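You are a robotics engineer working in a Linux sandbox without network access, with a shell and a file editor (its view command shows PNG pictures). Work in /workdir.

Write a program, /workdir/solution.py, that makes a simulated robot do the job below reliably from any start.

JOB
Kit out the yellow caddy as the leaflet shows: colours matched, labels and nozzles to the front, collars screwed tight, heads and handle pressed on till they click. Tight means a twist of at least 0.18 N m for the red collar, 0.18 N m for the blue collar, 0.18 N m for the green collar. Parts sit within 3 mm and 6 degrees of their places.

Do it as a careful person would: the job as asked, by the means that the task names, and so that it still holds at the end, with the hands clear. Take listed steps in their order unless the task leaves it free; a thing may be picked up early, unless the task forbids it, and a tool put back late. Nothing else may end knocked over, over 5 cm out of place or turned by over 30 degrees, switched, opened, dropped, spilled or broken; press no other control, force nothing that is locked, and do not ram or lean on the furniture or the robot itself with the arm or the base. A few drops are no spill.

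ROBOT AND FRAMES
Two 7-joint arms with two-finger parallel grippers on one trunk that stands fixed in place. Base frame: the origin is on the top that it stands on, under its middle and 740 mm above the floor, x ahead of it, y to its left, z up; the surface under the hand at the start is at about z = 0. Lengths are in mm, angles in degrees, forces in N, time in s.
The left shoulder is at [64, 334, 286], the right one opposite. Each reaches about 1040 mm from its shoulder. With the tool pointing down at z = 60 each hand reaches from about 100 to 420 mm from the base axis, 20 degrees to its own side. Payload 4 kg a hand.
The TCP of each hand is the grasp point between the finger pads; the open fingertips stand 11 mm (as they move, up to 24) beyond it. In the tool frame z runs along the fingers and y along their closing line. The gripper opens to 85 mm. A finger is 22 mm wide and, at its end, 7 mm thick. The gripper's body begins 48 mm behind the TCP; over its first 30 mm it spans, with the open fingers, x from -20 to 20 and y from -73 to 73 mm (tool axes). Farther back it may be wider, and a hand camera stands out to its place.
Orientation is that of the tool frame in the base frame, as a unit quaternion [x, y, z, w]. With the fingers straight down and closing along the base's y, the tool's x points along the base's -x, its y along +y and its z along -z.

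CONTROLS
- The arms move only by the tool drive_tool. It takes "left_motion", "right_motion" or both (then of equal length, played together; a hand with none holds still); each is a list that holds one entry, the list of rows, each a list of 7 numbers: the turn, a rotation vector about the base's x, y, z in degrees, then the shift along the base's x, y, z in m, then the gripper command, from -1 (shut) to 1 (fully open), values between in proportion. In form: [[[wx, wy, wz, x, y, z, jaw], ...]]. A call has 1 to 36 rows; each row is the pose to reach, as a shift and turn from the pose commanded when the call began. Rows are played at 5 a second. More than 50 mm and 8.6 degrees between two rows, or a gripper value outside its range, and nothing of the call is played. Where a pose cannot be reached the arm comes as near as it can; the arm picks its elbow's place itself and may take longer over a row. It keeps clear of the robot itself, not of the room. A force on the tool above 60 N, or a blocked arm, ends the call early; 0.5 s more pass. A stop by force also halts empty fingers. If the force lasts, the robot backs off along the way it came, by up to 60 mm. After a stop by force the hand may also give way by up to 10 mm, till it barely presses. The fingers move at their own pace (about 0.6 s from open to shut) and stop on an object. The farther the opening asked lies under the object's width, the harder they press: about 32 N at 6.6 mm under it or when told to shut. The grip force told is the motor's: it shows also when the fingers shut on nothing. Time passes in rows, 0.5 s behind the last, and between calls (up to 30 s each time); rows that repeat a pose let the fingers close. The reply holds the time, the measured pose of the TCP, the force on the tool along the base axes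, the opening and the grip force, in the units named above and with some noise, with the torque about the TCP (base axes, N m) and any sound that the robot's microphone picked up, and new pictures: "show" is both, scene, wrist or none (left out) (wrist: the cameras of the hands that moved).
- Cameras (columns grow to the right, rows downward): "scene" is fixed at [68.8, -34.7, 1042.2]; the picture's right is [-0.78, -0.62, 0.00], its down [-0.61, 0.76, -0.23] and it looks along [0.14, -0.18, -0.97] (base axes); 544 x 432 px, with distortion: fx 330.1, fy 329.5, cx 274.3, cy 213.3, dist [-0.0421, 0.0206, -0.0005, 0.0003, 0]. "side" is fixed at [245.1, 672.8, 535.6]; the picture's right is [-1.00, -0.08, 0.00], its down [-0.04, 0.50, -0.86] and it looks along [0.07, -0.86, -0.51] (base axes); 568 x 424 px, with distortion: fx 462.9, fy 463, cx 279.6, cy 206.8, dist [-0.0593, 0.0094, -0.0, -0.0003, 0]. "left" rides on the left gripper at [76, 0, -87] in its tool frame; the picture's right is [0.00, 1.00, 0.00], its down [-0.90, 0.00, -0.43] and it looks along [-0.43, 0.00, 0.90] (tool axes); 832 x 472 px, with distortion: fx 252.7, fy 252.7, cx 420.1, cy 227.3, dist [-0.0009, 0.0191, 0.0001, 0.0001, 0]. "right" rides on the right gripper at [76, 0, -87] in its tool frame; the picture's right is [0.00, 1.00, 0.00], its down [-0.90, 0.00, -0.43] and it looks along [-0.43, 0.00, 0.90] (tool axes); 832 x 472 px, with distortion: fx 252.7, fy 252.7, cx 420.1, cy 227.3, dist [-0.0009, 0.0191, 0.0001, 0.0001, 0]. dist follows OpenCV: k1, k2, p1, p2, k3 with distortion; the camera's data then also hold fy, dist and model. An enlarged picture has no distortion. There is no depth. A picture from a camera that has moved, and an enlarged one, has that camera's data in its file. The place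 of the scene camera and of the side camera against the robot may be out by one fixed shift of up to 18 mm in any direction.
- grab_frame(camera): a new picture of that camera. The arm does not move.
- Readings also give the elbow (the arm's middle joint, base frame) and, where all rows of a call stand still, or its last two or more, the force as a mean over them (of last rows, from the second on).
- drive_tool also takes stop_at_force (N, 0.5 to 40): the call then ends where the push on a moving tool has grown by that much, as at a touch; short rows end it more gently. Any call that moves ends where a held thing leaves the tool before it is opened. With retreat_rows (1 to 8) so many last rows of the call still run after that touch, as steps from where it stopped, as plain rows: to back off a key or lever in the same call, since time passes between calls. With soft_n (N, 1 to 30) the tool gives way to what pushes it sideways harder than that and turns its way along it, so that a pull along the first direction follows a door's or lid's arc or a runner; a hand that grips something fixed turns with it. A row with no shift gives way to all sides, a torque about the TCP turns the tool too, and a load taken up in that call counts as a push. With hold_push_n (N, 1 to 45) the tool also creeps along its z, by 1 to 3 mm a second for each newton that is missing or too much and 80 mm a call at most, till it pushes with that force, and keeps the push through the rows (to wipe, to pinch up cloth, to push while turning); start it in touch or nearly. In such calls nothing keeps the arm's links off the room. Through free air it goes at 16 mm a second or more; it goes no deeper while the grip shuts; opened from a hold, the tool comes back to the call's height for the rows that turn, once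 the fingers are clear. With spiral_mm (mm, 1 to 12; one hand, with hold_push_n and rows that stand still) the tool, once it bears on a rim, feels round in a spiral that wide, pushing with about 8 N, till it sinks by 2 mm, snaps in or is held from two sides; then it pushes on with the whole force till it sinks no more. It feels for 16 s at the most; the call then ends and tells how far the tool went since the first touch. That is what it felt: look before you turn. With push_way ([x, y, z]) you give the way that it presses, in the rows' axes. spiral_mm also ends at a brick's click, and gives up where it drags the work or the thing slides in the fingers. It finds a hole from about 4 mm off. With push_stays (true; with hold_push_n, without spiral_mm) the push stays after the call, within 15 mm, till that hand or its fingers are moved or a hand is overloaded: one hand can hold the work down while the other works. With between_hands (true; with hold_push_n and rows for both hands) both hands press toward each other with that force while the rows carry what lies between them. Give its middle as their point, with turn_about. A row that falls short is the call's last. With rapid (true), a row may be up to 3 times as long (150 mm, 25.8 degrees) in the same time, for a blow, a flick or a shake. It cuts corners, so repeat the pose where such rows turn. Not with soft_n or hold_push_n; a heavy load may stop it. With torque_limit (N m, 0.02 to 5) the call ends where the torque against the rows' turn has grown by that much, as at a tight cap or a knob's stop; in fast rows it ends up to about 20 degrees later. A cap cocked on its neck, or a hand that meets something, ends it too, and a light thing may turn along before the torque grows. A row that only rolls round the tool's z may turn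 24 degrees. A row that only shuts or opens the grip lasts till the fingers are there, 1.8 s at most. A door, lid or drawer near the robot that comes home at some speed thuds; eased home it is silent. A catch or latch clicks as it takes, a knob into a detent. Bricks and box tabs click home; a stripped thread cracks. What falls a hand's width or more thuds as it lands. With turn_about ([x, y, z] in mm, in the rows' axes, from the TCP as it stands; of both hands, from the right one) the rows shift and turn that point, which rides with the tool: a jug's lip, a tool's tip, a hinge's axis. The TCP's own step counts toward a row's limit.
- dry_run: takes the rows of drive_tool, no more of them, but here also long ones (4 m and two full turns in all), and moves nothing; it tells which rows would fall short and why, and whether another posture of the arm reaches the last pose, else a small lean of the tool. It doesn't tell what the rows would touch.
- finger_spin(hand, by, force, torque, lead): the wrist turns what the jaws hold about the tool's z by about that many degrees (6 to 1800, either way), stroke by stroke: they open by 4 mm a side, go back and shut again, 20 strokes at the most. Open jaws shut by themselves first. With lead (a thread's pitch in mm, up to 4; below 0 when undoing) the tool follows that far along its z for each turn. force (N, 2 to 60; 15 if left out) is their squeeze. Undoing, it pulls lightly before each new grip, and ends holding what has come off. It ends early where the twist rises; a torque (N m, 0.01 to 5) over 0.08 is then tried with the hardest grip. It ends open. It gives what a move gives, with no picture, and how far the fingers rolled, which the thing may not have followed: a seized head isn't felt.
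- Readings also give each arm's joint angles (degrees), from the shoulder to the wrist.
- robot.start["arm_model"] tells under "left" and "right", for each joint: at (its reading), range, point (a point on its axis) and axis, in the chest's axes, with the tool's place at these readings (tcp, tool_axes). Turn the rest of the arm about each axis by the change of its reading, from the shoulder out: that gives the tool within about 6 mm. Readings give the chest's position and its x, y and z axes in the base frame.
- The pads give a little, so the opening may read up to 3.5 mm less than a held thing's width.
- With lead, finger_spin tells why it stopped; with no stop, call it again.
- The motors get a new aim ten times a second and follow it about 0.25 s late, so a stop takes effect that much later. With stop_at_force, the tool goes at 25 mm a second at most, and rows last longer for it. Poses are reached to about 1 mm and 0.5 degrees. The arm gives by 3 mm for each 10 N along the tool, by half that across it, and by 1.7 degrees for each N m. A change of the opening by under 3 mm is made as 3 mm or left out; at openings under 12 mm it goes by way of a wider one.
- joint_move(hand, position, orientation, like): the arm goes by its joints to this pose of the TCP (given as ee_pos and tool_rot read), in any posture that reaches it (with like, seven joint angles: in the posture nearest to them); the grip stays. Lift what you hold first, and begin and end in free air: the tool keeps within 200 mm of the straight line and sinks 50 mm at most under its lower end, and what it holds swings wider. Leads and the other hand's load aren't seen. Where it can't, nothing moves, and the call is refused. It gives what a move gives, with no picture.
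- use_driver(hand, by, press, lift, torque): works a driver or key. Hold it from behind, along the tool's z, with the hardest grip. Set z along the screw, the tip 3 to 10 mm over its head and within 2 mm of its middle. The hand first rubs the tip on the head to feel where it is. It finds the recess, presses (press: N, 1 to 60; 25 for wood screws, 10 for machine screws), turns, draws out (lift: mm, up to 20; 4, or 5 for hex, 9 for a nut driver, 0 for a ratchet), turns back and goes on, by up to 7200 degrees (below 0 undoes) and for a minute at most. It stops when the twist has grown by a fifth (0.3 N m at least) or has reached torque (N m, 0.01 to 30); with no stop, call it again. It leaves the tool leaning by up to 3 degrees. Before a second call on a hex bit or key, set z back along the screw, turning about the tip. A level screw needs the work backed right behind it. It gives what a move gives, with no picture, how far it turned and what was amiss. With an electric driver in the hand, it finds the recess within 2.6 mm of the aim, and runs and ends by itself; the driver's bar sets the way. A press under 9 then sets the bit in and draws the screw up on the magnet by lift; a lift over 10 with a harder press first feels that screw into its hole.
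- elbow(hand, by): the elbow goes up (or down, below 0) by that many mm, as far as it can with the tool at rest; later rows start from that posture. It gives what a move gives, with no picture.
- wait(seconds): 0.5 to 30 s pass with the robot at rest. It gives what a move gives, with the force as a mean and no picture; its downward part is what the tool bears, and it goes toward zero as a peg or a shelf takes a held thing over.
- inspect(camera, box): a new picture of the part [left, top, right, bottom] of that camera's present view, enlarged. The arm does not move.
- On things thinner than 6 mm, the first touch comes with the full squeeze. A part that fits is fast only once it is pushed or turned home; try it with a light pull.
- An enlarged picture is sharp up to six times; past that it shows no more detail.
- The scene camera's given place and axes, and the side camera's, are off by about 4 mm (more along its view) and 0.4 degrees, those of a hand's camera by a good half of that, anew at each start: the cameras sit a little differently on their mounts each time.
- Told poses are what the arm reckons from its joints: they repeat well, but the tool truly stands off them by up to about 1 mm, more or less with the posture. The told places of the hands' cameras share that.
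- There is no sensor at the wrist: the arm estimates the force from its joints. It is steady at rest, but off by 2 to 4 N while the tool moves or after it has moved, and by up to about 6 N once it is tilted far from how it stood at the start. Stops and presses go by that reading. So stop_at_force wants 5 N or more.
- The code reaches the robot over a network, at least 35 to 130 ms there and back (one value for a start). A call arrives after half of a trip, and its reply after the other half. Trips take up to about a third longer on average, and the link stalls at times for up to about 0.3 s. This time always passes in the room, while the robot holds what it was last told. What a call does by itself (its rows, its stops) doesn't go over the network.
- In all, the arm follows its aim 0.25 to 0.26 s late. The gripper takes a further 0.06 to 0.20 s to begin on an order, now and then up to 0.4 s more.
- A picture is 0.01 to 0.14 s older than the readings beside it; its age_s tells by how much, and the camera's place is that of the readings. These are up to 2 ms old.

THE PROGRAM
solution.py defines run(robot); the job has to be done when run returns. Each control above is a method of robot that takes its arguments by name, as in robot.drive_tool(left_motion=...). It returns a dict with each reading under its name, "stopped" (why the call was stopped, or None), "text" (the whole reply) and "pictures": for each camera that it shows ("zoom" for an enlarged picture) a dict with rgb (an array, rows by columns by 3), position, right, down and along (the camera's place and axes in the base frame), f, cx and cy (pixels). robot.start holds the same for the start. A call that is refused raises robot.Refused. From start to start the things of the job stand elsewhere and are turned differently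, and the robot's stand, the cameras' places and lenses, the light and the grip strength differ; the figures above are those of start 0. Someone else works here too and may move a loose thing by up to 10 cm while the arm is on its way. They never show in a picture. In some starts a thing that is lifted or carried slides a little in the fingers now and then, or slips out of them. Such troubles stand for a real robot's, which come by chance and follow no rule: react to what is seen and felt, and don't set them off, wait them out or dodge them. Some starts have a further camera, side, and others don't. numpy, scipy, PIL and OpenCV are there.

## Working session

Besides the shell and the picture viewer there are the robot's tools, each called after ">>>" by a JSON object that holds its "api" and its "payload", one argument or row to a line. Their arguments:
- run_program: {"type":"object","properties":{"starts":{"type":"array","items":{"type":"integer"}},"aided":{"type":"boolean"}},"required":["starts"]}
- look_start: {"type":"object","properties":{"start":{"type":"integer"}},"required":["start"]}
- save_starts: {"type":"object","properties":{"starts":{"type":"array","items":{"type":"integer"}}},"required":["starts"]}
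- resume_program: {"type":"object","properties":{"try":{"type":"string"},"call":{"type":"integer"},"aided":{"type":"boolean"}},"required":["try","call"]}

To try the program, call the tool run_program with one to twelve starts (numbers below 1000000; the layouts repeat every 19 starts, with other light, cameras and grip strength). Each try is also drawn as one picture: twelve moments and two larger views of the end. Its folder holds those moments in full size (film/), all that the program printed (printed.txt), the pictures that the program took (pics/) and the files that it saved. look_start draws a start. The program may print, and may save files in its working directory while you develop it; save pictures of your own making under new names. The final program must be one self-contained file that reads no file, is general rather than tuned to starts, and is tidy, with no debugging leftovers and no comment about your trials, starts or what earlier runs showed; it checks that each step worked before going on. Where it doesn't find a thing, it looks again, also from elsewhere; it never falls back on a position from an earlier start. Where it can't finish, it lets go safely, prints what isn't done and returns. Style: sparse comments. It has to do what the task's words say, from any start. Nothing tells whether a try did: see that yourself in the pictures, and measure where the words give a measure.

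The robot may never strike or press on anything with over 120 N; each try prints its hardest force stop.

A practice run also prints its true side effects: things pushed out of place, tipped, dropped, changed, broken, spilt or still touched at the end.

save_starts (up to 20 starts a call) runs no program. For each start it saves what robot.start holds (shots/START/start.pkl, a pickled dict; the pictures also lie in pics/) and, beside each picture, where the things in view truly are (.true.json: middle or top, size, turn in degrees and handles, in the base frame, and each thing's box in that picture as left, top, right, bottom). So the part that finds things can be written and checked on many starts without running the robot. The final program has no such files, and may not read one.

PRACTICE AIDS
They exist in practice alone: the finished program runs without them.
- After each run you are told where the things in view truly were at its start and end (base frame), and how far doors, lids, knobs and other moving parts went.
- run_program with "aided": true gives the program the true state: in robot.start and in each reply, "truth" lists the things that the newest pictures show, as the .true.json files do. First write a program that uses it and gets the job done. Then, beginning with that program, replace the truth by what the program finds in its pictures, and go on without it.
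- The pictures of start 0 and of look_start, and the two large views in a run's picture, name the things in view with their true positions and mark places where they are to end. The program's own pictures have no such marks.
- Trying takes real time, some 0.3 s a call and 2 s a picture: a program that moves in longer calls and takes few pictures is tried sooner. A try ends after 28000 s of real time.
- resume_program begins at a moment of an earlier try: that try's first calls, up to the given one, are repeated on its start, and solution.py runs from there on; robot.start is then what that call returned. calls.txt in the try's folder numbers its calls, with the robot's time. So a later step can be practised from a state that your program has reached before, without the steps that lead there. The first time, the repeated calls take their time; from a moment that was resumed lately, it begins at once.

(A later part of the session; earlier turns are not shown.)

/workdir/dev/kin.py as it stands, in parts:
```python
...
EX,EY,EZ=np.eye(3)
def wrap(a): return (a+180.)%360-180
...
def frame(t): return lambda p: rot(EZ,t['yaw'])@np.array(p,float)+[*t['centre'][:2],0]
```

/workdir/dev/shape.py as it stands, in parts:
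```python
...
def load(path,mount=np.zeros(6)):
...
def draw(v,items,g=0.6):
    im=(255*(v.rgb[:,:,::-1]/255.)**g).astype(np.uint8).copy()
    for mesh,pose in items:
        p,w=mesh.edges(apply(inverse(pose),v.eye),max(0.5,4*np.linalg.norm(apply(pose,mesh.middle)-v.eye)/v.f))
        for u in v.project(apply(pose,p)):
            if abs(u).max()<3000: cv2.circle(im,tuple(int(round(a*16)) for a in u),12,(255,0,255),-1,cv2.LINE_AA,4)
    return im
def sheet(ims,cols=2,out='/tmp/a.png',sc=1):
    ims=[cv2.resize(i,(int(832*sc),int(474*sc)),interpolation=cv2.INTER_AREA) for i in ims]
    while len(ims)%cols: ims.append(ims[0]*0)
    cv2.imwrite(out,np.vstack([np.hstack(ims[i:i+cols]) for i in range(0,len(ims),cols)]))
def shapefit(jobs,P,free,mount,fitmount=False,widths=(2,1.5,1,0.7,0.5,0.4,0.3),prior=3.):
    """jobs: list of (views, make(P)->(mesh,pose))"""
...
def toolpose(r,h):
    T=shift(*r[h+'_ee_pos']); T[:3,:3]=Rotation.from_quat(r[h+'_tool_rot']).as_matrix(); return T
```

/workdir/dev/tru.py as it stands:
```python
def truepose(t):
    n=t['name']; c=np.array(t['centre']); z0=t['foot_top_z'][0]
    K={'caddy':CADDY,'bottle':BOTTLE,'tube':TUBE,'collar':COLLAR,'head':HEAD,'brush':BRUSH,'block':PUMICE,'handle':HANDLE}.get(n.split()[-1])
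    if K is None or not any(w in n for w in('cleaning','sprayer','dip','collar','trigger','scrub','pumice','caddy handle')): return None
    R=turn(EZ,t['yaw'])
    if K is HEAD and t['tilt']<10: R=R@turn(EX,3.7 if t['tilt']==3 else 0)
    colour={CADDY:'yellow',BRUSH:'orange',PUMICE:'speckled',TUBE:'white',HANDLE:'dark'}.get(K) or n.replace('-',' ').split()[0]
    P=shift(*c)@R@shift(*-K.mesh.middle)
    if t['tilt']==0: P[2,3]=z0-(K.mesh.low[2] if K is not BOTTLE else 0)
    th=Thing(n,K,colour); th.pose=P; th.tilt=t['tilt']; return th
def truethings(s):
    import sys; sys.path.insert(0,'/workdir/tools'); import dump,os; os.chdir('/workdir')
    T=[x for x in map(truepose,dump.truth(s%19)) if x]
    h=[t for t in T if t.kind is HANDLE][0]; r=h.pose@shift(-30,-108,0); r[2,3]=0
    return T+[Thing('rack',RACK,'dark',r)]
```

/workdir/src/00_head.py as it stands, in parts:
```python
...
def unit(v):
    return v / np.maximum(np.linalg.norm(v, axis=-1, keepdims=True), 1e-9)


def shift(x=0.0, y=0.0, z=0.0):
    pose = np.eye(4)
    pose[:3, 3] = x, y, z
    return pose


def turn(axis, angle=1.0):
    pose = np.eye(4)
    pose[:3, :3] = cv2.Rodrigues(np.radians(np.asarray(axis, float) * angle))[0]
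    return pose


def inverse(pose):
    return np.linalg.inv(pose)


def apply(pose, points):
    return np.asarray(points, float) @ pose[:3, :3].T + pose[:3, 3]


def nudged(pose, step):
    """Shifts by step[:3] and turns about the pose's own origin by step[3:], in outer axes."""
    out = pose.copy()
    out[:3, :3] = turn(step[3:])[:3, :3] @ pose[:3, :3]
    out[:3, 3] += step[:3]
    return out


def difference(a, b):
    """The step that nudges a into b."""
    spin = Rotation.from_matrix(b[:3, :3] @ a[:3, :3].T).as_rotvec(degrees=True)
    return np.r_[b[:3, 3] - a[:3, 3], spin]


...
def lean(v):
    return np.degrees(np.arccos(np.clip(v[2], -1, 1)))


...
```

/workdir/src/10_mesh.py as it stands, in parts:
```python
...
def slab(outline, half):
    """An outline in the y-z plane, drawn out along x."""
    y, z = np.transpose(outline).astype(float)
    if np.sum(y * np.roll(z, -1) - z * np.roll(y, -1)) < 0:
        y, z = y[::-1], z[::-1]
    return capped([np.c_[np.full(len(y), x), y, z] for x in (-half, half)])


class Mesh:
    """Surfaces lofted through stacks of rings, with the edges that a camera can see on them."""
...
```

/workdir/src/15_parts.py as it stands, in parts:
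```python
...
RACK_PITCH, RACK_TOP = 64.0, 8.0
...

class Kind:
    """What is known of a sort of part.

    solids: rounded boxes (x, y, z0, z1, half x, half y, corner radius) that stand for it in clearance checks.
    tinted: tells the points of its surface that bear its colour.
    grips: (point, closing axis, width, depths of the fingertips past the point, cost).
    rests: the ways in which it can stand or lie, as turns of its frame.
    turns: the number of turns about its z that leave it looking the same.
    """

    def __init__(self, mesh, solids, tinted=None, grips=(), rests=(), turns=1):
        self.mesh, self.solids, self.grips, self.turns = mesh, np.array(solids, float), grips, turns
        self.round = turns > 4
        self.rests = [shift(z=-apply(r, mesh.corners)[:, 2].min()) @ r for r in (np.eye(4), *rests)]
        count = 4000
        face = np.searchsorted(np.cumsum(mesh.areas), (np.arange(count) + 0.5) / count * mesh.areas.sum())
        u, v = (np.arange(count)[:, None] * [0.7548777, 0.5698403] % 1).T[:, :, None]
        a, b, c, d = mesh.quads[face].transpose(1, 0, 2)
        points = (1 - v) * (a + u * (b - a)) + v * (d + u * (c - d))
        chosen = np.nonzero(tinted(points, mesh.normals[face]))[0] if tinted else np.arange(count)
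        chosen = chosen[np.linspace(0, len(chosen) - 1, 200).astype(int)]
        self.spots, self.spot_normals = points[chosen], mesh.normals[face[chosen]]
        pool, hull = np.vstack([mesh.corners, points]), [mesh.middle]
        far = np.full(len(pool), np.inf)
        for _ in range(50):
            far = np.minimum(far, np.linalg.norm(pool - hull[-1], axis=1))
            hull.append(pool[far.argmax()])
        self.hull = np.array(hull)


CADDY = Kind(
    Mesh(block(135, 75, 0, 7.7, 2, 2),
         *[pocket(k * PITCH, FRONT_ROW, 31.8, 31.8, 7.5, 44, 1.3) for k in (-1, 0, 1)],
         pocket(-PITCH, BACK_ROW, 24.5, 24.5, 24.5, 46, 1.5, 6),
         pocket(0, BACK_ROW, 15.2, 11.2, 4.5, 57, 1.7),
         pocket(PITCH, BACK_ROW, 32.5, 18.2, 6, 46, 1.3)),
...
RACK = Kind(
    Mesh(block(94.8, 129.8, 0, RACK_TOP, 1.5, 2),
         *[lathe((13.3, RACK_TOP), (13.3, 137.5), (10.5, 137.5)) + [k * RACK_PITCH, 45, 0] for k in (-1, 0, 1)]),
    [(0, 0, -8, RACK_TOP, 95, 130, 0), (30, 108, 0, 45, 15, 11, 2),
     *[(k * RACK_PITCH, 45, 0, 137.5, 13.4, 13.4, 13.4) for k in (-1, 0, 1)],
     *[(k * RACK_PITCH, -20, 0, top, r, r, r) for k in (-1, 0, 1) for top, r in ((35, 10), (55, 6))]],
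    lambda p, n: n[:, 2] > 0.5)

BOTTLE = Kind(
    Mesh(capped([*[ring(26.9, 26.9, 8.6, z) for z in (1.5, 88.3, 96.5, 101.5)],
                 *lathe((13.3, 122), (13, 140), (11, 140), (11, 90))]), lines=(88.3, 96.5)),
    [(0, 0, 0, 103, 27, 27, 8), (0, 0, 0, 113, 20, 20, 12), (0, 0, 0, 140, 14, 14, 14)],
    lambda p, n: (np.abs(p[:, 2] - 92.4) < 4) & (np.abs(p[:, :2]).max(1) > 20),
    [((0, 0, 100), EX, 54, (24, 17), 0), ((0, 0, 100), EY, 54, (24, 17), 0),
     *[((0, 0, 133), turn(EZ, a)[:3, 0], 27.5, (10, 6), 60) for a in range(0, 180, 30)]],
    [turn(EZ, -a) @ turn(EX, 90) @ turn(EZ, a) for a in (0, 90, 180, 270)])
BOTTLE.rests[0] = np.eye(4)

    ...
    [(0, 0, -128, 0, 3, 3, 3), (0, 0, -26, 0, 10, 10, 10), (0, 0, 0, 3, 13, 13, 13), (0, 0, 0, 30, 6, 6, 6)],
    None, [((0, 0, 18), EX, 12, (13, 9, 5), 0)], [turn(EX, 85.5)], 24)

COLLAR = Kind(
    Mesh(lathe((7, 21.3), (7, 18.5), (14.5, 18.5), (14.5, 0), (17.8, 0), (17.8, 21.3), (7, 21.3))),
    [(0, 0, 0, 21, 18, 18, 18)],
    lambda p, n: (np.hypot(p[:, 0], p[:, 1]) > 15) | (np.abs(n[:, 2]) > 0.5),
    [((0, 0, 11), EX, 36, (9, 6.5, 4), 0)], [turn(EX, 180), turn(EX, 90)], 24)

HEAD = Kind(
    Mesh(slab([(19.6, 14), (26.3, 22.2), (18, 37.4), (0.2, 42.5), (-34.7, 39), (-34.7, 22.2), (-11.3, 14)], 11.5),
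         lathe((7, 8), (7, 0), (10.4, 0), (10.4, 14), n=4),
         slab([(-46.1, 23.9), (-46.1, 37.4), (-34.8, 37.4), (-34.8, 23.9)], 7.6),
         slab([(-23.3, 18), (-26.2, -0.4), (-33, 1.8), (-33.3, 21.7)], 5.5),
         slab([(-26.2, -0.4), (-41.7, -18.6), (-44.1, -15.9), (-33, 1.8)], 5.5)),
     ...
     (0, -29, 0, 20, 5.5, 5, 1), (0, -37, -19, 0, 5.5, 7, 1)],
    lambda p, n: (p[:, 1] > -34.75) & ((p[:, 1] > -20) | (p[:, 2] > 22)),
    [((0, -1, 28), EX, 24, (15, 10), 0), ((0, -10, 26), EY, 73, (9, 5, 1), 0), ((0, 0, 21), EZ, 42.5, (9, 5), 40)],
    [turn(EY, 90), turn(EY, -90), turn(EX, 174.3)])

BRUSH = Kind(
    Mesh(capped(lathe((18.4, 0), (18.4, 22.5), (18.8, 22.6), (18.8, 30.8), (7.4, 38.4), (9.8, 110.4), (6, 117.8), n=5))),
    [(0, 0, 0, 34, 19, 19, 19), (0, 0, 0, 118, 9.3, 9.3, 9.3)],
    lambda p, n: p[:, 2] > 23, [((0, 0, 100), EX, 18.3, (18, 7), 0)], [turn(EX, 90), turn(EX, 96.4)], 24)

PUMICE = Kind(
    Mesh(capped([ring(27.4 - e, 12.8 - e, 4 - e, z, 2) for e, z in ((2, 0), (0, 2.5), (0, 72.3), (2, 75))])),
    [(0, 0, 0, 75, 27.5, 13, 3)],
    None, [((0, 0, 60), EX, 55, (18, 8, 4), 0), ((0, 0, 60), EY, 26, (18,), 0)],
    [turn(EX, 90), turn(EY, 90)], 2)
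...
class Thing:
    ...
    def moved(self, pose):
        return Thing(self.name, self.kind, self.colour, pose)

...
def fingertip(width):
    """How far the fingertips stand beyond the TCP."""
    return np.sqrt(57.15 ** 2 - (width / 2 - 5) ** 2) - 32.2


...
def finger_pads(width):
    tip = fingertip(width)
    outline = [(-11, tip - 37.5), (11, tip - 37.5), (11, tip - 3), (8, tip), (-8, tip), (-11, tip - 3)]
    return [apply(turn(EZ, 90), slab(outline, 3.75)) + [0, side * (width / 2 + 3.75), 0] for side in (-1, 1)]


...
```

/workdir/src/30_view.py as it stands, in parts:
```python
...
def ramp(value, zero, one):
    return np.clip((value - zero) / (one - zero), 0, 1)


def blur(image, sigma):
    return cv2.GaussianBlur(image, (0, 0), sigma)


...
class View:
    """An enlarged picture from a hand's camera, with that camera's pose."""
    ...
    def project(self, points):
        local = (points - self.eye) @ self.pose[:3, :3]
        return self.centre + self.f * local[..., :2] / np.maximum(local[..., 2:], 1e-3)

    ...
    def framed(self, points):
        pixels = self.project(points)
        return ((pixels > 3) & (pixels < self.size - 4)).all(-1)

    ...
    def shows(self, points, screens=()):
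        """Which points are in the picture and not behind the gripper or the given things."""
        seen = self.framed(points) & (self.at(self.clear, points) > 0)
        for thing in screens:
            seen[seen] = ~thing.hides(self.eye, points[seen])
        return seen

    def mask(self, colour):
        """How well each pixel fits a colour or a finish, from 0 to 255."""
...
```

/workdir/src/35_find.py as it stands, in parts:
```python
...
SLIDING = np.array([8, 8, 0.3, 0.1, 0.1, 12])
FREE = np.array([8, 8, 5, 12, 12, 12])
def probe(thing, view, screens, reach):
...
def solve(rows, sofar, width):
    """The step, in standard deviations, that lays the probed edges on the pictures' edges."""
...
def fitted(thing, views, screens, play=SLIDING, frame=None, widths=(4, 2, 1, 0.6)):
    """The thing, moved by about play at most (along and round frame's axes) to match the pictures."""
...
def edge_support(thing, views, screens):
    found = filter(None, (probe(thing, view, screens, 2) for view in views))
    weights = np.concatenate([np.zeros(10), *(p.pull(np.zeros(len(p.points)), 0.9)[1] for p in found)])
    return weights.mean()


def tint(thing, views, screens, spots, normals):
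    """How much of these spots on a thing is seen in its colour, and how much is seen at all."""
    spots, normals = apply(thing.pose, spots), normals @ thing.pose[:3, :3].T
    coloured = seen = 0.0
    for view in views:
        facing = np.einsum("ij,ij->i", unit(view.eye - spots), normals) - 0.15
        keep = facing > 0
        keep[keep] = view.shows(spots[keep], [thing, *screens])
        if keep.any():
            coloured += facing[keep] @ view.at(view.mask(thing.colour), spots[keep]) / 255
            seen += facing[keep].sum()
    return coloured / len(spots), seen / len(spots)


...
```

View /tmp/a.png

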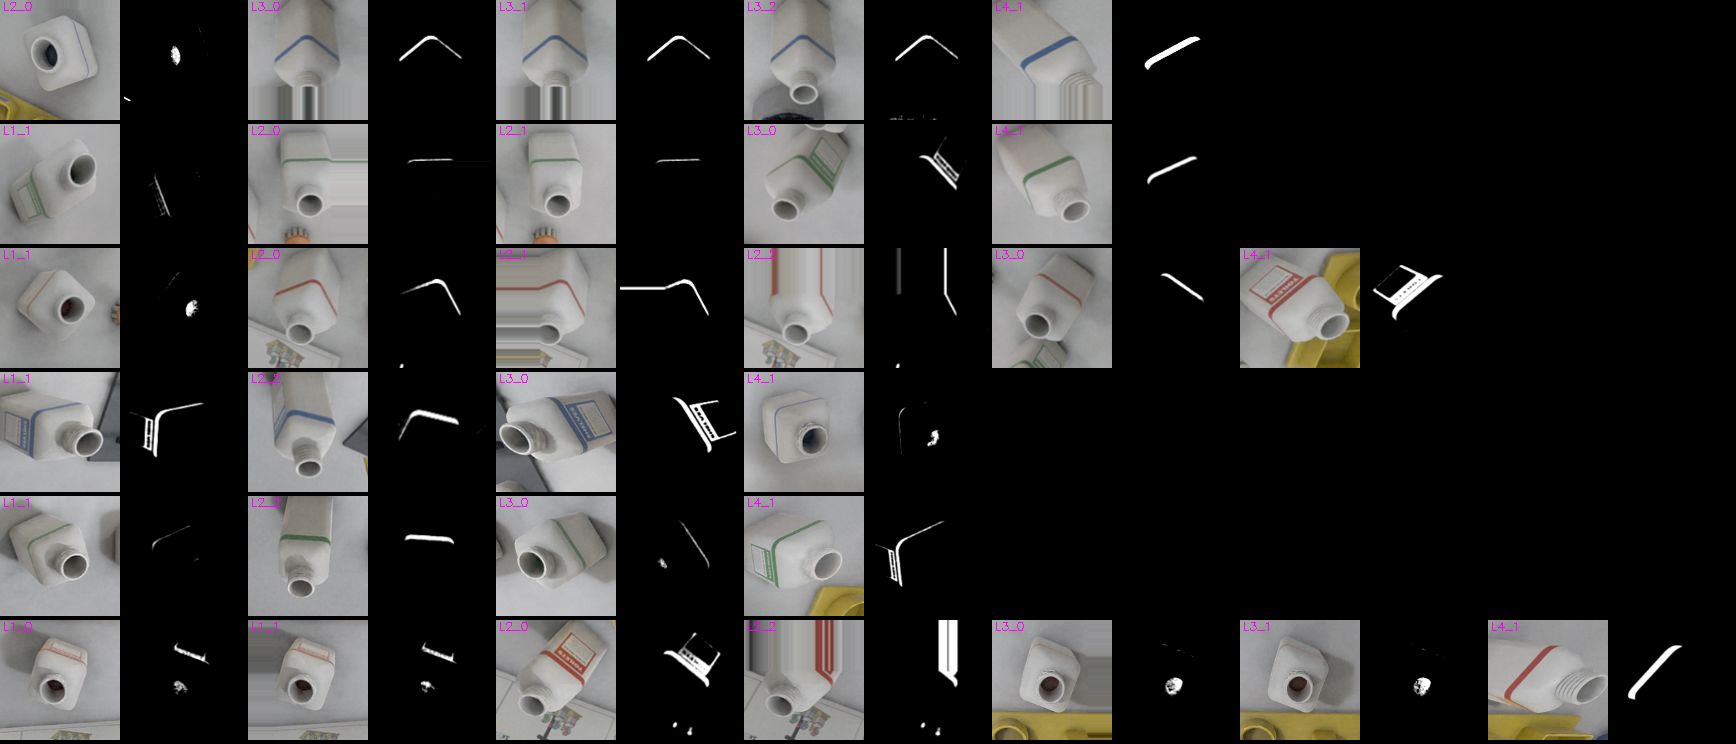

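```bash
cd /workdir && python3 - <<'E'
s=open('src/35_find.py').read()
a=s.index('def tint(')
s=s[:a]+'''def tint(thing, views, screens, patch):
    """How much of a patch on a thing is seen in the thing's colour, and how much is seen at all."""
    spots, normals = apply(thing.pose, patch[:, :3]), patch[:, 3:] @ thing.pose[:3, :3].T
    coloured = seen = 0.0
    for view in views:
        facing = np.einsum("ij,ij->i", unit(view.eye - spots), normals) - 0.15
        keep = facing > 0
        keep[keep] = view.shows(spots[keep], [thing, *screens])
        if keep.any():
            coloured += facing[keep] @ view.at(view.mask(thing.colour), spots[keep]) / 255 / len(spots)
            seen += facing[keep].sum() / len(spots)
    return coloured, seen


def support(thing, views, screens):
    """How well the pictures bear out that the thing is at its pose, from 0 to 1."""
    coloured, seen = tint(thing, views, screens, thing.kind.tinted)
    stained, bare = tint(thing, views, screens, thing.kind.plain)
    fit = (coloured + 0.003) / (seen + 0.004) - stained / (bare + 0.05)
    return edge_support(thing, views, screens) * ramp(fit, 0.15, 0.75)


class Votes:
    """Level slices over a part of the bench that tell how often each point is seen in a colour."""
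    CELL = 4.0

    def __init__(self, views, colour, known, low, high):
        self.low, self.shape = np.asarray(low), tuple(((np.asarray(high) - low) / self.CELL).astype(int))
        self.slices, self.warps, self.weights, self.layers = {}, {}, {}, []
        for view in views:
            open_ = view.clear * np.uint8(255)
            for thing in known:
                if view.framed(apply(thing.pose, thing.kind.hull)).any():
                    for quad in np.clip(view.project(apply(thing.pose, thing.kind.mesh.quads)), -9000, 9000):
                        cv2.fillConvexPoly(open_, quad.astype(np.int32), 0)
            open_ = cv2.erode(open_, None, iterations=3)
            self.layers.append((view, blur(np.dstack([np.minimum(view.mask(colour), open_), open_]), 2)))
        grid = np.dstack([*(np.indices(self.shape) * self.CELL + self.low[:, None, None]), np.full(self.shape, 70)])
        self.toward = np.array([unit(view.eye - grid) for view in views], np.float32)

    def at(self, level, normal):
        if level not in self.warps:
            self.warps[level] = np.array([cv2.split(cv2.warpPerspective(
                layer, np.c_[EX * view.f, EY * view.f, [*view.centre, 1]] @ view.pose[:3, :3].T
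                @ np.c_[EY * self.CELL, EX * self.CELL, [*self.low, level * self.CELL] - view.eye],
                self.shape[::-1], flags=cv2.WARP_INVERSE_MAP | cv2.INTER_NEAREST)) for view, layer in self.layers])
        if normal not in self.weights:
            self.weights[normal] = np.maximum(self.toward @ unit(np.float32(normal)) - 0.15, 0)
        if (level, normal) not in self.slices:
            coloured, seen = np.einsum("vcij,vij->cij", self.warps[level], self.weights[normal])
            self.slices[level, normal] = (coloured + 2) / (seen + 10)
        return self.slices[level, normal]

    def scores(self, pose, patch):
        """For each cell, the mean vote of a patch when its pose is shifted there."""
        cells = np.round(apply(pose, patch[::3, :3]) / self.CELL).astype(int)
        normals = np.round(1.3 * patch[::3, 3:] @ pose[:3, :3].T)
        pad = np.abs(cells[:, :2]).max(initial=1)
        total = np.zeros(np.add(self.shape, 2 * pad), np.float32)
        shown = normals[:, 2] >= 0
        for (i, j, level), normal in zip(cells[shown], normals[shown]):
            total[pad - i:pad - i + self.shape[0], pad - j:pad - j + self.shape[1]] += self.at(level, tuple(normal))
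        return total[pad:-pad, pad:-pad] / max(shown.sum(), 1)

    def guesses(self, kind, rest, places):
        """The likeliest poses of a part in one of its rests, at so many places."""
        period = 360 / kind.turns if abs(rest[2, 2]) > 0.999 else 360
        poses = [turn(EZ, yaw) @ rest for yaw in np.arange(0, period, 5 if kind.mesh.radius > 100 else 15)]
        poses = [shift(*-apply(pose, kind.tinted[:, :3].mean(0))[:2]) @ pose for pose in poses]
        scores = np.array([self.scores(pose, kind.tinted) - 0.7 * self.scores(pose, kind.plain) for pose in poses])
        best = scores.max(0)
        peaks = np.argwhere((best == ndimage.maximum_filter(best, 9)) & (best > max(0.21, 0.5 * best.max())))
        for i, j in sorted(peaks, key=lambda peak: -best[tuple(peak)])[:places]:
            corner = np.maximum([i - 4, j - 4], 0)
            window = scores[:, corner[0]:i + 5, corner[1]:j + 5]
            by_turn = window.max((1, 2))
            by_turn *= by_turn == ndimage.maximum_filter1d(by_turn, 3, mode="wrap")
            for k in np.argsort(-by_turn)[:min(2, np.count_nonzero(by_turn))]:
                cell = corner + np.unravel_index(window[k].argmax(), window[k].shape)
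                yield shift(*(self.low + cell * self.CELL)) @ poses[k]


def best_match(thing, guesses, views, screens):
    """Fits each guess as it rests, and the best ones also tilted. Gives the support and the thing."""
    def rated(candidate, factor=1.0):
        return factor * support(candidate, views, screens), candidate

    def first(pairs, count):
        return sorted(pairs, key=lambda pair: -pair[0])[:count]

    rough = first([rated(fitted(thing.moved(pose), views, screens, widths=(4, 1.5))) for pose in guesses], 3)
    fine = [rated(fitted(match, views, screens)) for _, match in rough]
    fine += [rated(fitted(match, views, screens, FREE, widths=(5, 3, 2, 1, 0.6)), 0.85) for _, match in rough]
    return first([(0.0, thing), *fine], 1)[0]


def search(thing, views, others, low, high, floors=(0, RACK_TOP)):
    alike = [other for other in others if other.colour == thing.colour or (thing.colour not in HUES and other.colour in HUES)]
    votes = Votes(views, thing.colour, alike, low, high)
    guesses = [pose for rest in thing.kind.rests for floor in floors
               for pose in votes.guesses(thing.kind, shift(z=floor) @ rest, 3)]
    return best_match(thing, guesses, views, others)


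def calibrate(cameras, things):
    """Fits the cameras' mounts and the things' poses together. cameras: lists of one camera's views."""
    play = np.r_[np.tile(SLIDING, len(things)), np.tile([2, 2, 3, 0.3, 0.3, 0.3], len(cameras))]
    before = [difference(np.eye(4), inverse(views[0].told) @ views[0].pose) for views in cameras]
    sofar = np.r_[np.zeros(6 * len(things)), *before] / play
    poses = [thing.pose for thing in things]
    for width in (4, 2.5, 1.5, 1, 0.6):
        rows = []
        for number, views in enumerate(cameras, len(things)):
            for view, (k, thing) in itertools.product(views, enumerate(things)):
                probes = probe(thing, view, things[:k] + things[k + 1:], 3 * width)
                if probes:
                    jacobian = np.zeros((len(probes.points), len(sofar) // 6, 6))
                    jacobian[:, k] = probes.jacobian(shift(*thing.pose[:3, 3]))
                    jacobian[:, number] = -probes.jacobian(view.pose)
                    rows.append((probes, jacobian.reshape(-1, len(sofar)) * play))
        sofar += solve(rows, sofar, width)
        steps = (sofar * play).reshape(-1, 6)
        for thing, pose, step in zip(things, poses, steps):
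            thing.pose = nudged(pose, step)
        mounts = [nudged(np.eye(4), step) for step in steps[len(things):]]
        for views, mount in zip(cameras, mounts):
            for view in views:
                view.pose = view.told @ mount
    return mounts
'''
open('src/35_find.py','w').write(s)
s=open('src/15_parts.py').read()
a=s.index('class Kind:'); b=s.index('CADDY = Kind(')
s=s[:a]+'''class Kind:
    """What is known of a sort of part.

    solids: rounded boxes (x, y, z0, z1, half x, half y, corner radius) that stand for it in clearance checks.
    tinted, plain: tell the points of its surface that bear its colour, and those that don't.
    grips: (point, closing axis, width, depths of the fingertips past the point, cost).
    rests: the ways in which it can stand or lie, as turns of its frame.
    turns: the number of turns about its z that leave it looking the same.
    """

    def __init__(self, mesh, solids, tinted=None, plain=None, grips=(), rests=(), turns=1):
        self.mesh, self.solids, self.grips, self.turns = mesh, np.array(solids, float), grips, turns
        self.round = turns > 4
        self.rests = [shift(z=-apply(r, mesh.corners)[:, 2].min()) @ r for r in (np.eye(4), *rests)]
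        count = 4000
        face = np.searchsorted(np.cumsum(mesh.areas), (np.arange(count) + 0.5) / count * mesh.areas.sum())
        u, v = (np.arange(count)[:, None] * [0.7548777, 0.5698403] % 1).T[:, :, None]
        a, b, c, d = mesh.quads[face].transpose(1, 0, 2)
        points, normals = (1 - v) * (a + u * (b - a)) + v * (d + u * (c - d)), mesh.normals[face]

        def patch(chosen):
            spots = np.c_[points, normals][chosen]
            return spots[np.linspace(0, len(spots) - 1, 200).astype(int)]

        self.tinted = patch(tinted(points, normals) if tinted else slice(None))
        self.plain = patch(plain(points, normals)) if plain else np.empty((0, 6))
        pool, hull = np.vstack([mesh.corners, points]), [mesh.middle]
        far = np.full(len(pool), np.inf)
        for _ in range(50):
            far = np.minimum(far, np.linalg.norm(pool - hull[-1], axis=1))
            hull.append(pool[far.argmax()])
        self.hull = np.array(hull)


'''+s[b:]
s=s.replace("    lambda p, n: n[:, 2] > 0.5)\n","""    lambda p, n: p[:, 2] > RACK_TOP - 1)
RACK.plain = np.array([(*point, 0, *EZ) for t in np.linspace(-1, 1, 32)
                       for point in ((-103, 130 * t), (103, 130 * t), (95 * t, -138), (95 * t, 138))])
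""")
s=s.replace("(np.abs(p[:, :2]).max(1) > 20),\n","(np.abs(p[:, :2]).max(1) > 20),\n    lambda p, n: (np.abs(p[:, 2] - 67) > 37) & (np.hypot(p[:, 0], p[:, 1]) > 12),\n")
s=s.replace("BOTTLE.rests[0] = np.eye(4)","BOTTLE.rests[0] = np.eye(4)")
s=s.replace("[turn(EZ, -a) @ turn(EX, 90) @ turn(EZ, a) for a in (0, 90, 180, 270)])","[turn(EX, 90)], 4)")
s=s.replace("    None, [((0, 0,","    None, None, [((0, 0,")
s=s.replace("(np.abs(n[:, 2]) > 0.5),\n","(np.abs(n[:, 2]) > 0.5), None,\n")
s=s.replace("((p[:, 1] > -20) | (p[:, 2] > 22)),\n","((p[:, 1] > -20) | (p[:, 2] > 22)),\n    lambda p, n: (p[:, 1] < -38) | ((p[:, 1] < -20) & (p[:, 2] < 8)),\n")
s=s.replace("lambda p, n: p[:, 2] > 23, [","lambda p, n: p[:, 2] > 23, None, [")
s=s.replace("turn(EX, 174.3)])\n","turn(EX, 174.3)])\nHEAD.rests[0] = shift(z=35.3 - RACK_TOP) @ turn(EX, 3.7)\n")
s=s.replace("[turn(EX, 85.5)], 24)\n","[turn(EX, 85.5)], 24)\nTUBE.rests[0] = shift(z=137.5 - RACK_TOP)\n")
open('src/15_parts.py','w').write(s)
E
cat > /tmp/t.py <<'E'
exec(open('/workdir/dev/shape.py').read())
import time,sys
for s in map(int,sys.argv[1:]):
    T=truethings(s); V=[load(f[:-4]) for f in sorted(glob.glob(f'/workdir/runs/009_start{s}/*_[012].pkl')) if 'L0' not in f]
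    known=[]
    for K in (CADDY,HEAD,RACK,COLLAR,BOTTLE,BRUSH,PUMICE):
      for t in [t for t in T if t.kind is K]:
        t0=time.time()
        sc,f=search(t,V,known,(-50,-750),(700,750),(0,8) if K in(HEAD,COLLAR) else (0,)); known.append(f)
        if K in(CADDY,RACK):
            M=calibrate([[v for v in V if v.hand==h] for h in('left','right')],known); print('   mounts',*[difference(np.eye(4),m) for m in M],'%.2f'%sc); sc=support(f,V,known[:-1])
        d=difference(t.pose,f.pose); d[:3]=f.middle-t.middle
        print(s,'%-14s'%t.name[:14],'%.1fs'%(time.time()-t0),'%.2f'%sc,d[:3].round(1),'%.1f lean %.1f'%(wrap(d[5],360/K.turns)*(not K.round),lean(f.pose[:3,2])))
E
export OMP_NUM_THREADS=1 OPENBLAS_NUM_THREADS=1; python3 /tmp/t.py 2 >/tmp/o1 2>&1 & python3 /tmp/t.py 15; wait; cat /tmp/o1
```

```text
   mounts [-1.01  4.7   2.23  0.54  0.5   0.08] [ 0.79 -3.32 -3.05 -0.39 -0.01  0.2 ] 0.51
15 cleaning caddy 3.3s 0.62 [-0.2 -0.4  0.5] -0.3 lean 0.4
15 blue trigger h 3.8s 0.55 [-0.  -0.3  1.6] -96.2 lean 109.0
15 green trigger  3.9s 0.64 [ 0.4 -0.  -0.8] -0.5 lean 3.8
15 red trigger he 4.1s 0.69 [-0.9 -0.5 -1.2] -0.6 lean 3.8
   mounts [0.56 1.75 0.3  0.17 0.31 0.05] [ 1.08 -0.38 -2.43 -0.05 -0.06  0.14] 0.17
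15 rack           2.9s 0.21 [ 15.8 863.3  -0.5] -177.0 lean 0.8
15 blue collar    1.3s 0.78 [-0.1 -0.  -0.3] -0.0 lean 0.1
15 green collar   1.2s 0.75 [-0.5 -0.3 -0.2] 0.0 lean 0.1
15 red collar     1.8s 0.75 [-0.1 -0.3 -0.8] 0.0 lean 0.1
15 blue-banded sp 1.3s 0.67 [0.4 0.3 0.5] -0.5 lean 0.1
15 green-banded s 1.6s 0.61 [0.  0.3 0.8] 0.9 lean 0.0
15 red-banded spr 1.9s 0.70 [ 0.  -0.   0.3] 0.2 lean 0.1
15 scrubbing brus 1.7s 0.65 [-0.1 -0.   0.4] -0.0 lean 0.2
15 pumice block   2.0s 0.68 [0.5 0.1 0.6] 0.3 lean 0.1
   mounts [ 0.98  1.53  5.68  0.23  0.07 -0.14] [ 1.45 -0.09 -0.57 -0.36  0.17 -0.36] 0.46
2 cleaning caddy 3.1s 0.62 [ 0.  -0.4  1.2] 0.3 lean 0.1
2 blue trigger h 4.2s 0.68 [ 0.3 -0.1  1.3] 0.4 lean 4.0
2 green trigger  4.1s 0.67 [0.2 0.5 1.7] 0.2 lean 3.8
2 red trigger he 4.0s 0.64 [0.9 0.4 0.9] 0.5 lean 3.7
   mounts [ 0.9   0.45  4.65  0.06  0.09 -0.2 ] [-0.26  0.91 -1.67 -0.28  0.25 -0.3 ] 0.56
2 rack           3.0s 0.64 [ 0.7 -0.4  1.6] 0.3 lean 0.2
2 blue collar    1.4s 0.58 [ 1.3 -0.1  1.6] 0.0 lean 8.3
2 green collar   1.3s 0.73 [ 0.1 -0.5  0.7] 0.0 lean 0.2
2 red collar     1.8s 0.73 [ 0.9 -0.6  1.5] -0.0 lean 0.2
2 blue-banded sp 1.6s 0.62 [-0.6 -0.4  2.3] -0.4 lean 0.2
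2 green-banded s 1.9s 0.48 [-0.  -0.2  1.5] -0.1 lean 0.1
2 red-banded spr 1.7s 0.64 [-0.7 -0.7  1.7] -0.6 lean 0.0
2 scrubbing brus 1.8s 0.69 [0.  0.4 1.4] -0.0 lean 0.1
2 pumice block   2.0s 0.67 [-0.2 -0.7  0.3] -0.3 lean 0.0
```

```bash
cd /workdir && sed -i 's/^SLIDING = .*/SLIDING = np.array([8, 8, 0.01, 0.01, 0.01, 12])/' src/35_find.py && cat > /tmp/t3.py <<'E'
exec(open('/workdir/dev/shape.py').read())
import time,sys
ims=[]; MM={}
for s in (2,5,8,12,15,16):
    T=truethings(s); V=[load(f[:-4]) for f in sorted(glob.glob(f'/workdir/runs/009_start{s}/*_[012].pkl'))]
    C=[[v for v in V if v.hand==h] for h in('left','right')]
    M0=calibrate(C,[t for t in T if t.kind in (CADDY,)])
    M=calibrate(C,[t for t in T if getattr(t,'tilt',0) in (0,3)]); MM[s]=M,[t.pose for t in T]
    for m0,m,c in zip(M0,M,C):
        out=[]
        for v in c:
            if v.name.endswith('2'):
                pad=Thing('pads',Kind(Mesh(*finger_pads(v.width)),[]),'dark',v.tool); v.clear[:]=1
                f=fitted(pad,[v],[],np.array([3,3,3,.01,.01,.01]),v.tool,(3,2,1,0.5,0.3)); out.append((inverse(v.tool)@f.pose)[:3,3])
        ims.append(draw(v,[(pad.kind.mesh,f.pose)]))
        print(s,difference(np.eye(4),m0),difference(np.eye(4),m),'pads',np.mean(out,0),np.std(out,0))
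sheet(ims[:6],2,sc=0.9); pickle.dump(MM,open('/workdir/dev/mounts.pkl','wb'))
E
python3 /tmp/t3.py
```

```text
2 [ 1.    0.85  6.75  0.23  0.06 -0.14] [ 1.15 -0.67  5.82  0.04  0.06 -0.19] pads [0.58 0.25 0.16] [1.11 0.28 0.22]
2 [ 1.4  -0.99  0.2  -0.41  0.17 -0.36] [ 1.21  1.54 -0.5  -0.12  0.04 -0.33] pads [-0.23  1.1   0.01] [0.   0.14 0.03]
5 [-2.48  3.94 -6.21  0.33 -0.19 -0.11] [-2.67  0.67 -6.93 -0.02 -0.18 -0.09] pads [ 1.09  0.22 -0.71] [0.91 0.3  0.14]
5 [ -2.12  -2.02 -10.94  -0.57  -0.44  -0.1 ] [-0.43 -0.42 -0.81  0.32 -0.12  0.18] pads [0.27 0.38 0.06] [0.03 0.1  0.03]
8 [-1.24 -0.55 -0.94  0.19 -0.13  0.01] [-2.94 -0.62  0.19  0.22  0.06  0.04] pads [ 0.26 -0.02  1.01] [0.91 0.28 0.22]
8 [ 0.51 -1.06  4.97  0.17  0.11 -0.37] [-0.16 -2.72  3.81 -0.04  0.09 -0.24] pads [0.77 0.77 0.59] [0.05 0.12 0.  ]
12 [ 3.49  4.81 -3.26  0.34 -0.58  0.24] [ 2.09  2.25 -4.64  0.04 -0.45  0.32] pads [1.66 0.53 0.01] [1.1  0.12 0.2 ]
12 [ 1.62  1.51  1.12 -0.23 -0.1  -0.04] [-0.01  1.6  -0.04 -0.2  -0.16  0.04] pads [ 0.27  0.64 -0.84] [0.07 0.01 0.2 ]
15 [-0.3   1.77  1.36  0.22  0.43  0.01] [0.86 2.49 0.61 0.26 0.29 0.05] pads [ 0.76 -0.07 -0.14] [1.03 0.18 0.18]
15 [ 0.67 -4.44 -3.21 -0.53  0.01  0.19] [ 2.53 -0.13 -2.23 -0.04 -0.22  0.1 ] pads [0.68 1.12 0.37] [1.13 0.07 0.32]
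16 [ 1.48  1.62  2.59  0.03 -0.01  0.13] [ 1.68  0.05  1.28 -0.19 -0.02  0.1 ] pads [0.19 0.71 0.13] [0.27 0.35 0.32]
16 [ 0.26 -3.81  1.54 -0.4  -0.06 -0.01] [ 0.15 -1.11  3.09 -0.   -0.09  0.06] pads [0.5  0.75 0.11] [0.23 0.25 0.14]
```

View /tmp/a.png

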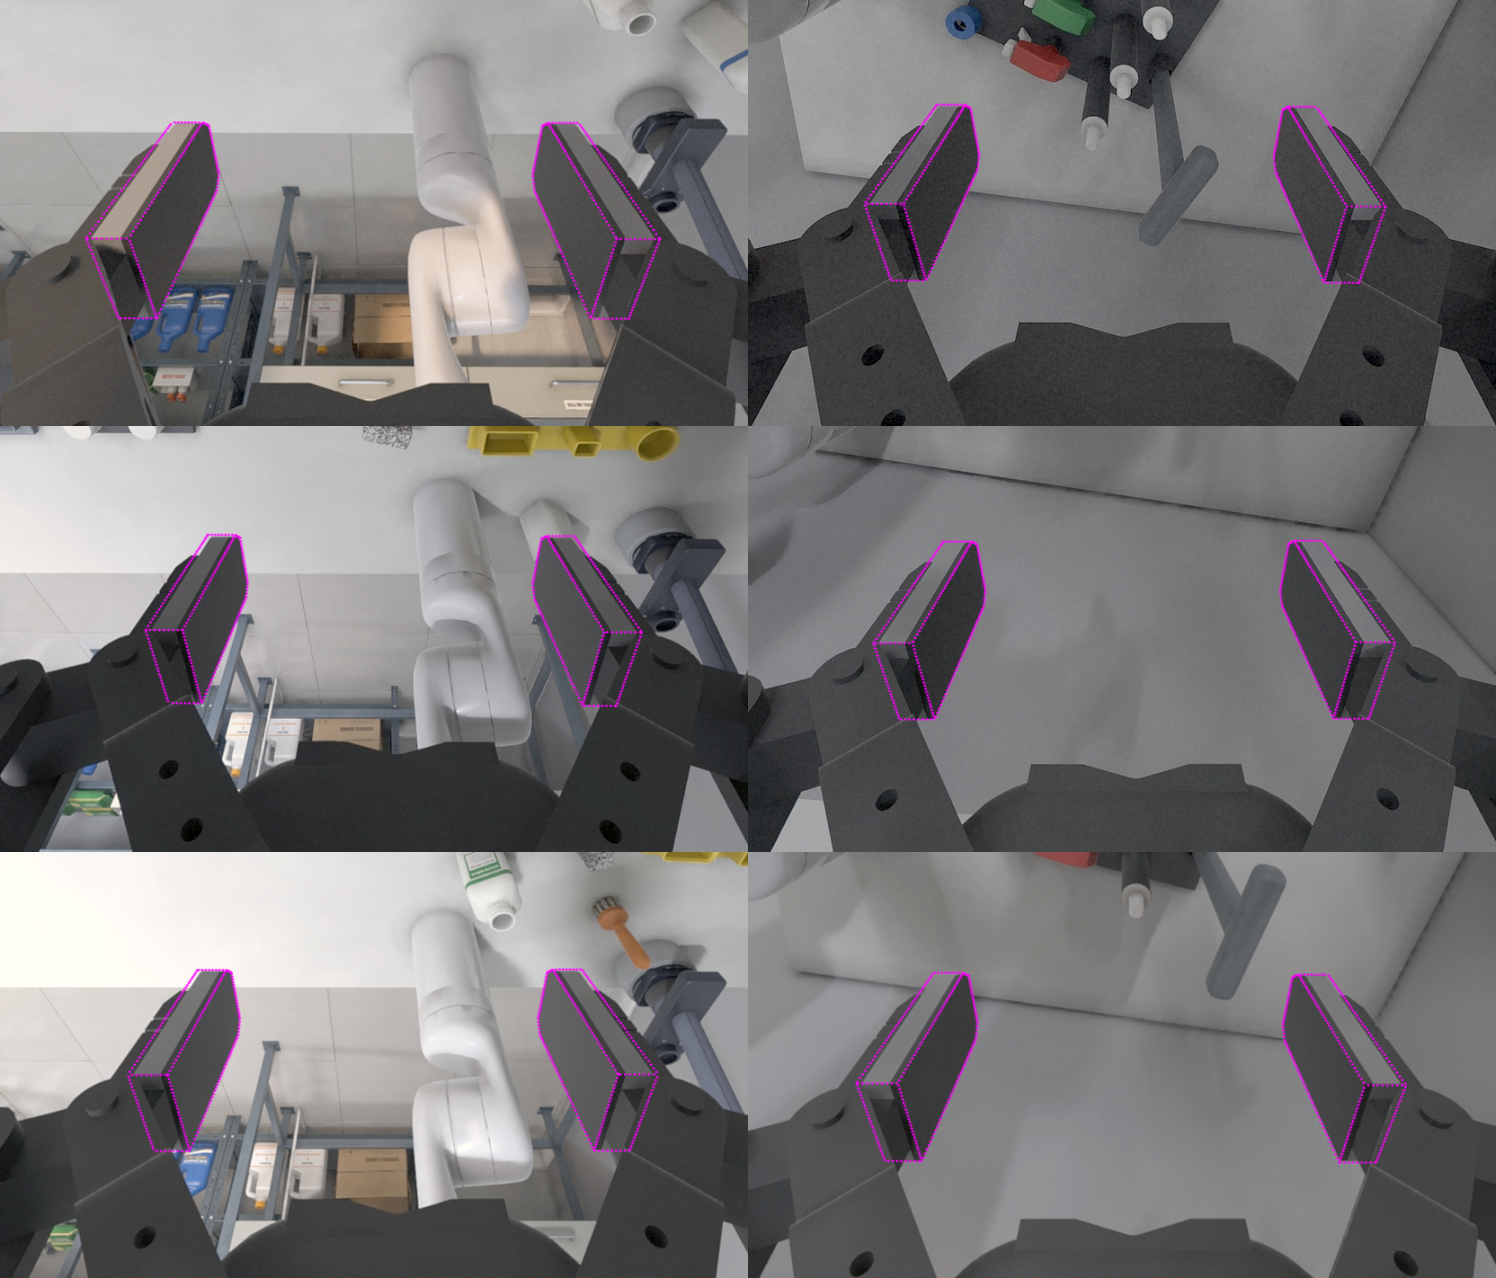

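```bash
cd /workdir && cat > /tmp/t3.py <<'E'
exec(open('/workdir/dev/shape.py').read())
MM=pickle.load(open('/workdir/dev/mounts.pkl','rb'))
jobs=[]; P=dict(hx=11,th=6.5,ln=37.5,cx=3,cz=3,dw=0); free=list(P)
def pads(P,w):
    tip=fingertip(w); hx=P['hx']
    o=[(-hx,tip-P['ln']),(hx,tip-P['ln']),(hx,tip-P['cz']),(hx-P['cx'],tip),(P['cx']-hx,tip),(-hx,tip-P['cz'])]
    return Mesh(*[apply(turn(EZ, 90), slab(o, P['th']/2)) + [0, side * (w / 2 +P['dw']+ P['th']/2), 0] for side in (-1, 1)])
for s in (2,5,8,12,15,16):
    V=[load(f[:-4]) for f in sorted(glob.glob(f'/workdir/runs/009_start{s}/*_2.pkl'))]; out=[]
    for v in V:
        v.pose=v.told@MM[s][0][v.hand=='right']; v.clear[:]=1; v.fixed=1
        f=fitted(Thing('pads',Kind(pads(P,v.width),[]),'dark',v.tool),[v],[],np.array([3,3,3,.01,.01,.01]),v.tool,(3,2,1,0.5,0.3)); out.append((inverse(v.tool)@f.pose)[:3,3])
        jobs.append(([v],lambda P,v=v,f=f:(pads(P,v.width),f.pose)))
        if s==2: print(v.name,difference(LENS,inverse(v.tool)@v.told))
    print(s,*np.round(out,1))
P,_=shapefit(jobs[::2],P,free,np.zeros(6),widths=(.7,.5,.3,.2))
E
python3 /tmp/t3.py
```

```text
L0_2 [-0.7   0.5   1.    0.05  0.04  0.07]
L1_2 [-0.5  -0.17  1.   -0.06  0.05  0.06]
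L2_2 [-0.37  0.61  0.88 -0.01  0.    0.14]
L3_2 [-0.75  0.73  0.78 -0.01 -0.03  0.08]
L4_2 [-0.91  0.18  0.59 -0.02 -0.05  0.11]
R0_2 [-0.9   0.65 -0.6  -0.05  0.06  0.15]
R1_2 [-0.59  0.5  -0.61  0.07 -0.    0.09]
2 [-0.1  0.3  0.3] [ 0.1 -0.2  0.4] [0.2 0.4 0.2] [-0.3  0.6 -0. ] [-0.5  0.  -0.3] [-0.1  1.2 -0.1] [-0.  1. -0.]
5 [ 0.3  0.1 -0.6] [ 0.1  0.5 -0.6] [ 0.5  0.3 -0.6] [ 0.2 -0.3 -0.9] [ 1.   0.3 -0.9] [0.4 0.3 0. ] [0.3 0.5 0.1]
8 [ 0.  -0.5  1. ] [-0.3  0.3  1.3] [0.1 0.1 1.3] [-0.3 -0.1  0.8] [0.3 0.  0.9] [0.9 0.6 0.6] [1.  0.9 0.7]
12 [ 0.4  0.4 -0.1] [0.6 0.5 0.3] [0.4 0.5 0.1] [ 0.2  0.3 -0.2] [ 0.8  0.6 -0.2] [ 0.3  0.6 -0.7] [ 0.4  0.6 -1.1]
15 [-0.1  0.  -0. ] [-0.2 -0.1  0.1] [-0.1 -0.3 -0.2] [ 0.1 -0.2 -0.4] [ 0.4  0.2 -0.2] [-0.4  1.2  0. ] [-0.3  1.   0.6]
16 [0.5 0.4 0.4] [0.2 0.5 0.4] [0.3 0.7 0.4] [-0.2  0.7  0. ] [ 0.6  1.4 -0.3] [0.9 0.5 0. ] [0.4 1.  0.3]
score [[0.68 0.68 0.67 0.7  0.68 0.7  0.69 0.68 0.64 0.7  0.66 0.66 0.67 0.71 0.72 0.69 0.7  0.68 0.71 0.71 0.69]
 [0.57 0.53 0.51 0.52 0.49 0.49 0.46 0.51 0.55 0.5  0.51 0.52 0.55 0.45 0.46 0.44 0.51 0.51 0.47 0.5  0.44]] mount [0. 0. 0. 0. 0. 0.]
{'hx': 12.17, 'th': 5.07, 'ln': 36.63, 'cx': 3.74, 'cz': 5.5, 'dw': 0.6}
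```

```bash
cd /workdir && cat > /tmp/t4.py <<'E'
exec(open('/workdir/dev/shape.py').read())
for s in range(0,20,2):
    st=pickle.load(open(f'/workdir/shots/{s}/start.pkl','rb')); o=[]
    for h in('left','right'):
        v=View(st['pictures'][h],toolpose(st,h),85,np.eye(4),1); o.append(difference(LENS,inverse(v.tool)@v.told))
    print(s,*o)
for n in ('L0','L1','L3','R0','R1'):
    print(n,*[difference(LENS,inverse(v.tool)@v.told)[:3] for v in [load(f'/workdir/runs/009_start2/{n}_{k}') for k in '012w']])
E
python3 /tmp/t4.py
```

```text
0 [-0.4   0.55  0.8   0.05  0.03  0.07] [-0.7   0.3  -0.7  -0.01  0.01  0.03]
2 [-0.7   0.5   1.    0.04  0.05  0.07] [-1.    0.65 -0.6  -0.03  0.05  0.13]
4 [-0.67  0.38  1.05 -0.01  0.07  0.03] [-0.65  0.48 -0.7   0.02  0.11  0.05]
6 [-0.53  0.62  0.95  0.13  0.05  0.01] [-1.1   0.4  -0.9   0.12 -0.02 -0.05]
8 [-0.7   0.03  0.7  -0.13  0.05 -0.05] [-0.8   0.28 -0.6  -0.05  0.08  0.04]
10 [-0.6   0.55  0.7   0.1  -0.01  0.03] [-1.    0.25 -0.7   0.03  0.02  0.04]
12 [-0.4   0.58  0.7   0.02  0.03  0.06] [-0.92  0.22 -0.85 -0.02  0.03 -0.02]
14 [-0.6   0.43  1.1  -0.09  0.01  0.1 ] [-0.9  0.1 -0.8 -0.   0.   0.1]
16 [-0.6   0.28  0.8  -0.06  0.14  0.04] [-0.6   0.05 -0.7  -0.03  0.11  0.01]
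18 [-0.6   0.65  0.5  -0.08  0.03 -0.1 ] [-0.88  0.2  -0.75 -0.04  0.03 -0.12]
L0 [-0.6  0.5  1. ] [-0.7  0.5  1. ] [-0.7  0.5  1. ] [-0.7  0.5  1. ]
L1 [-0.6   0.13  0.9 ] [-0.5  -0.07  0.9 ] [-0.5  -0.17  1.  ] [-0.5  -0.17  1.  ]
L3 [-0.63  0.73  0.85] [-0.66  0.73  0.75] [-0.75  0.73  0.78] [-0.75  0.73  0.78]
R0 [-0.9   0.75 -0.6 ] [-0.9   0.75 -0.5 ] [-0.9   0.65 -0.6 ] [-0.9   0.65 -0.6 ]
R1 [-0.59  0.5  -0.61] [-0.59  0.5  -0.61] [-0.59  0.5  -0.61] [-0.59  0.5  -0.61]
```

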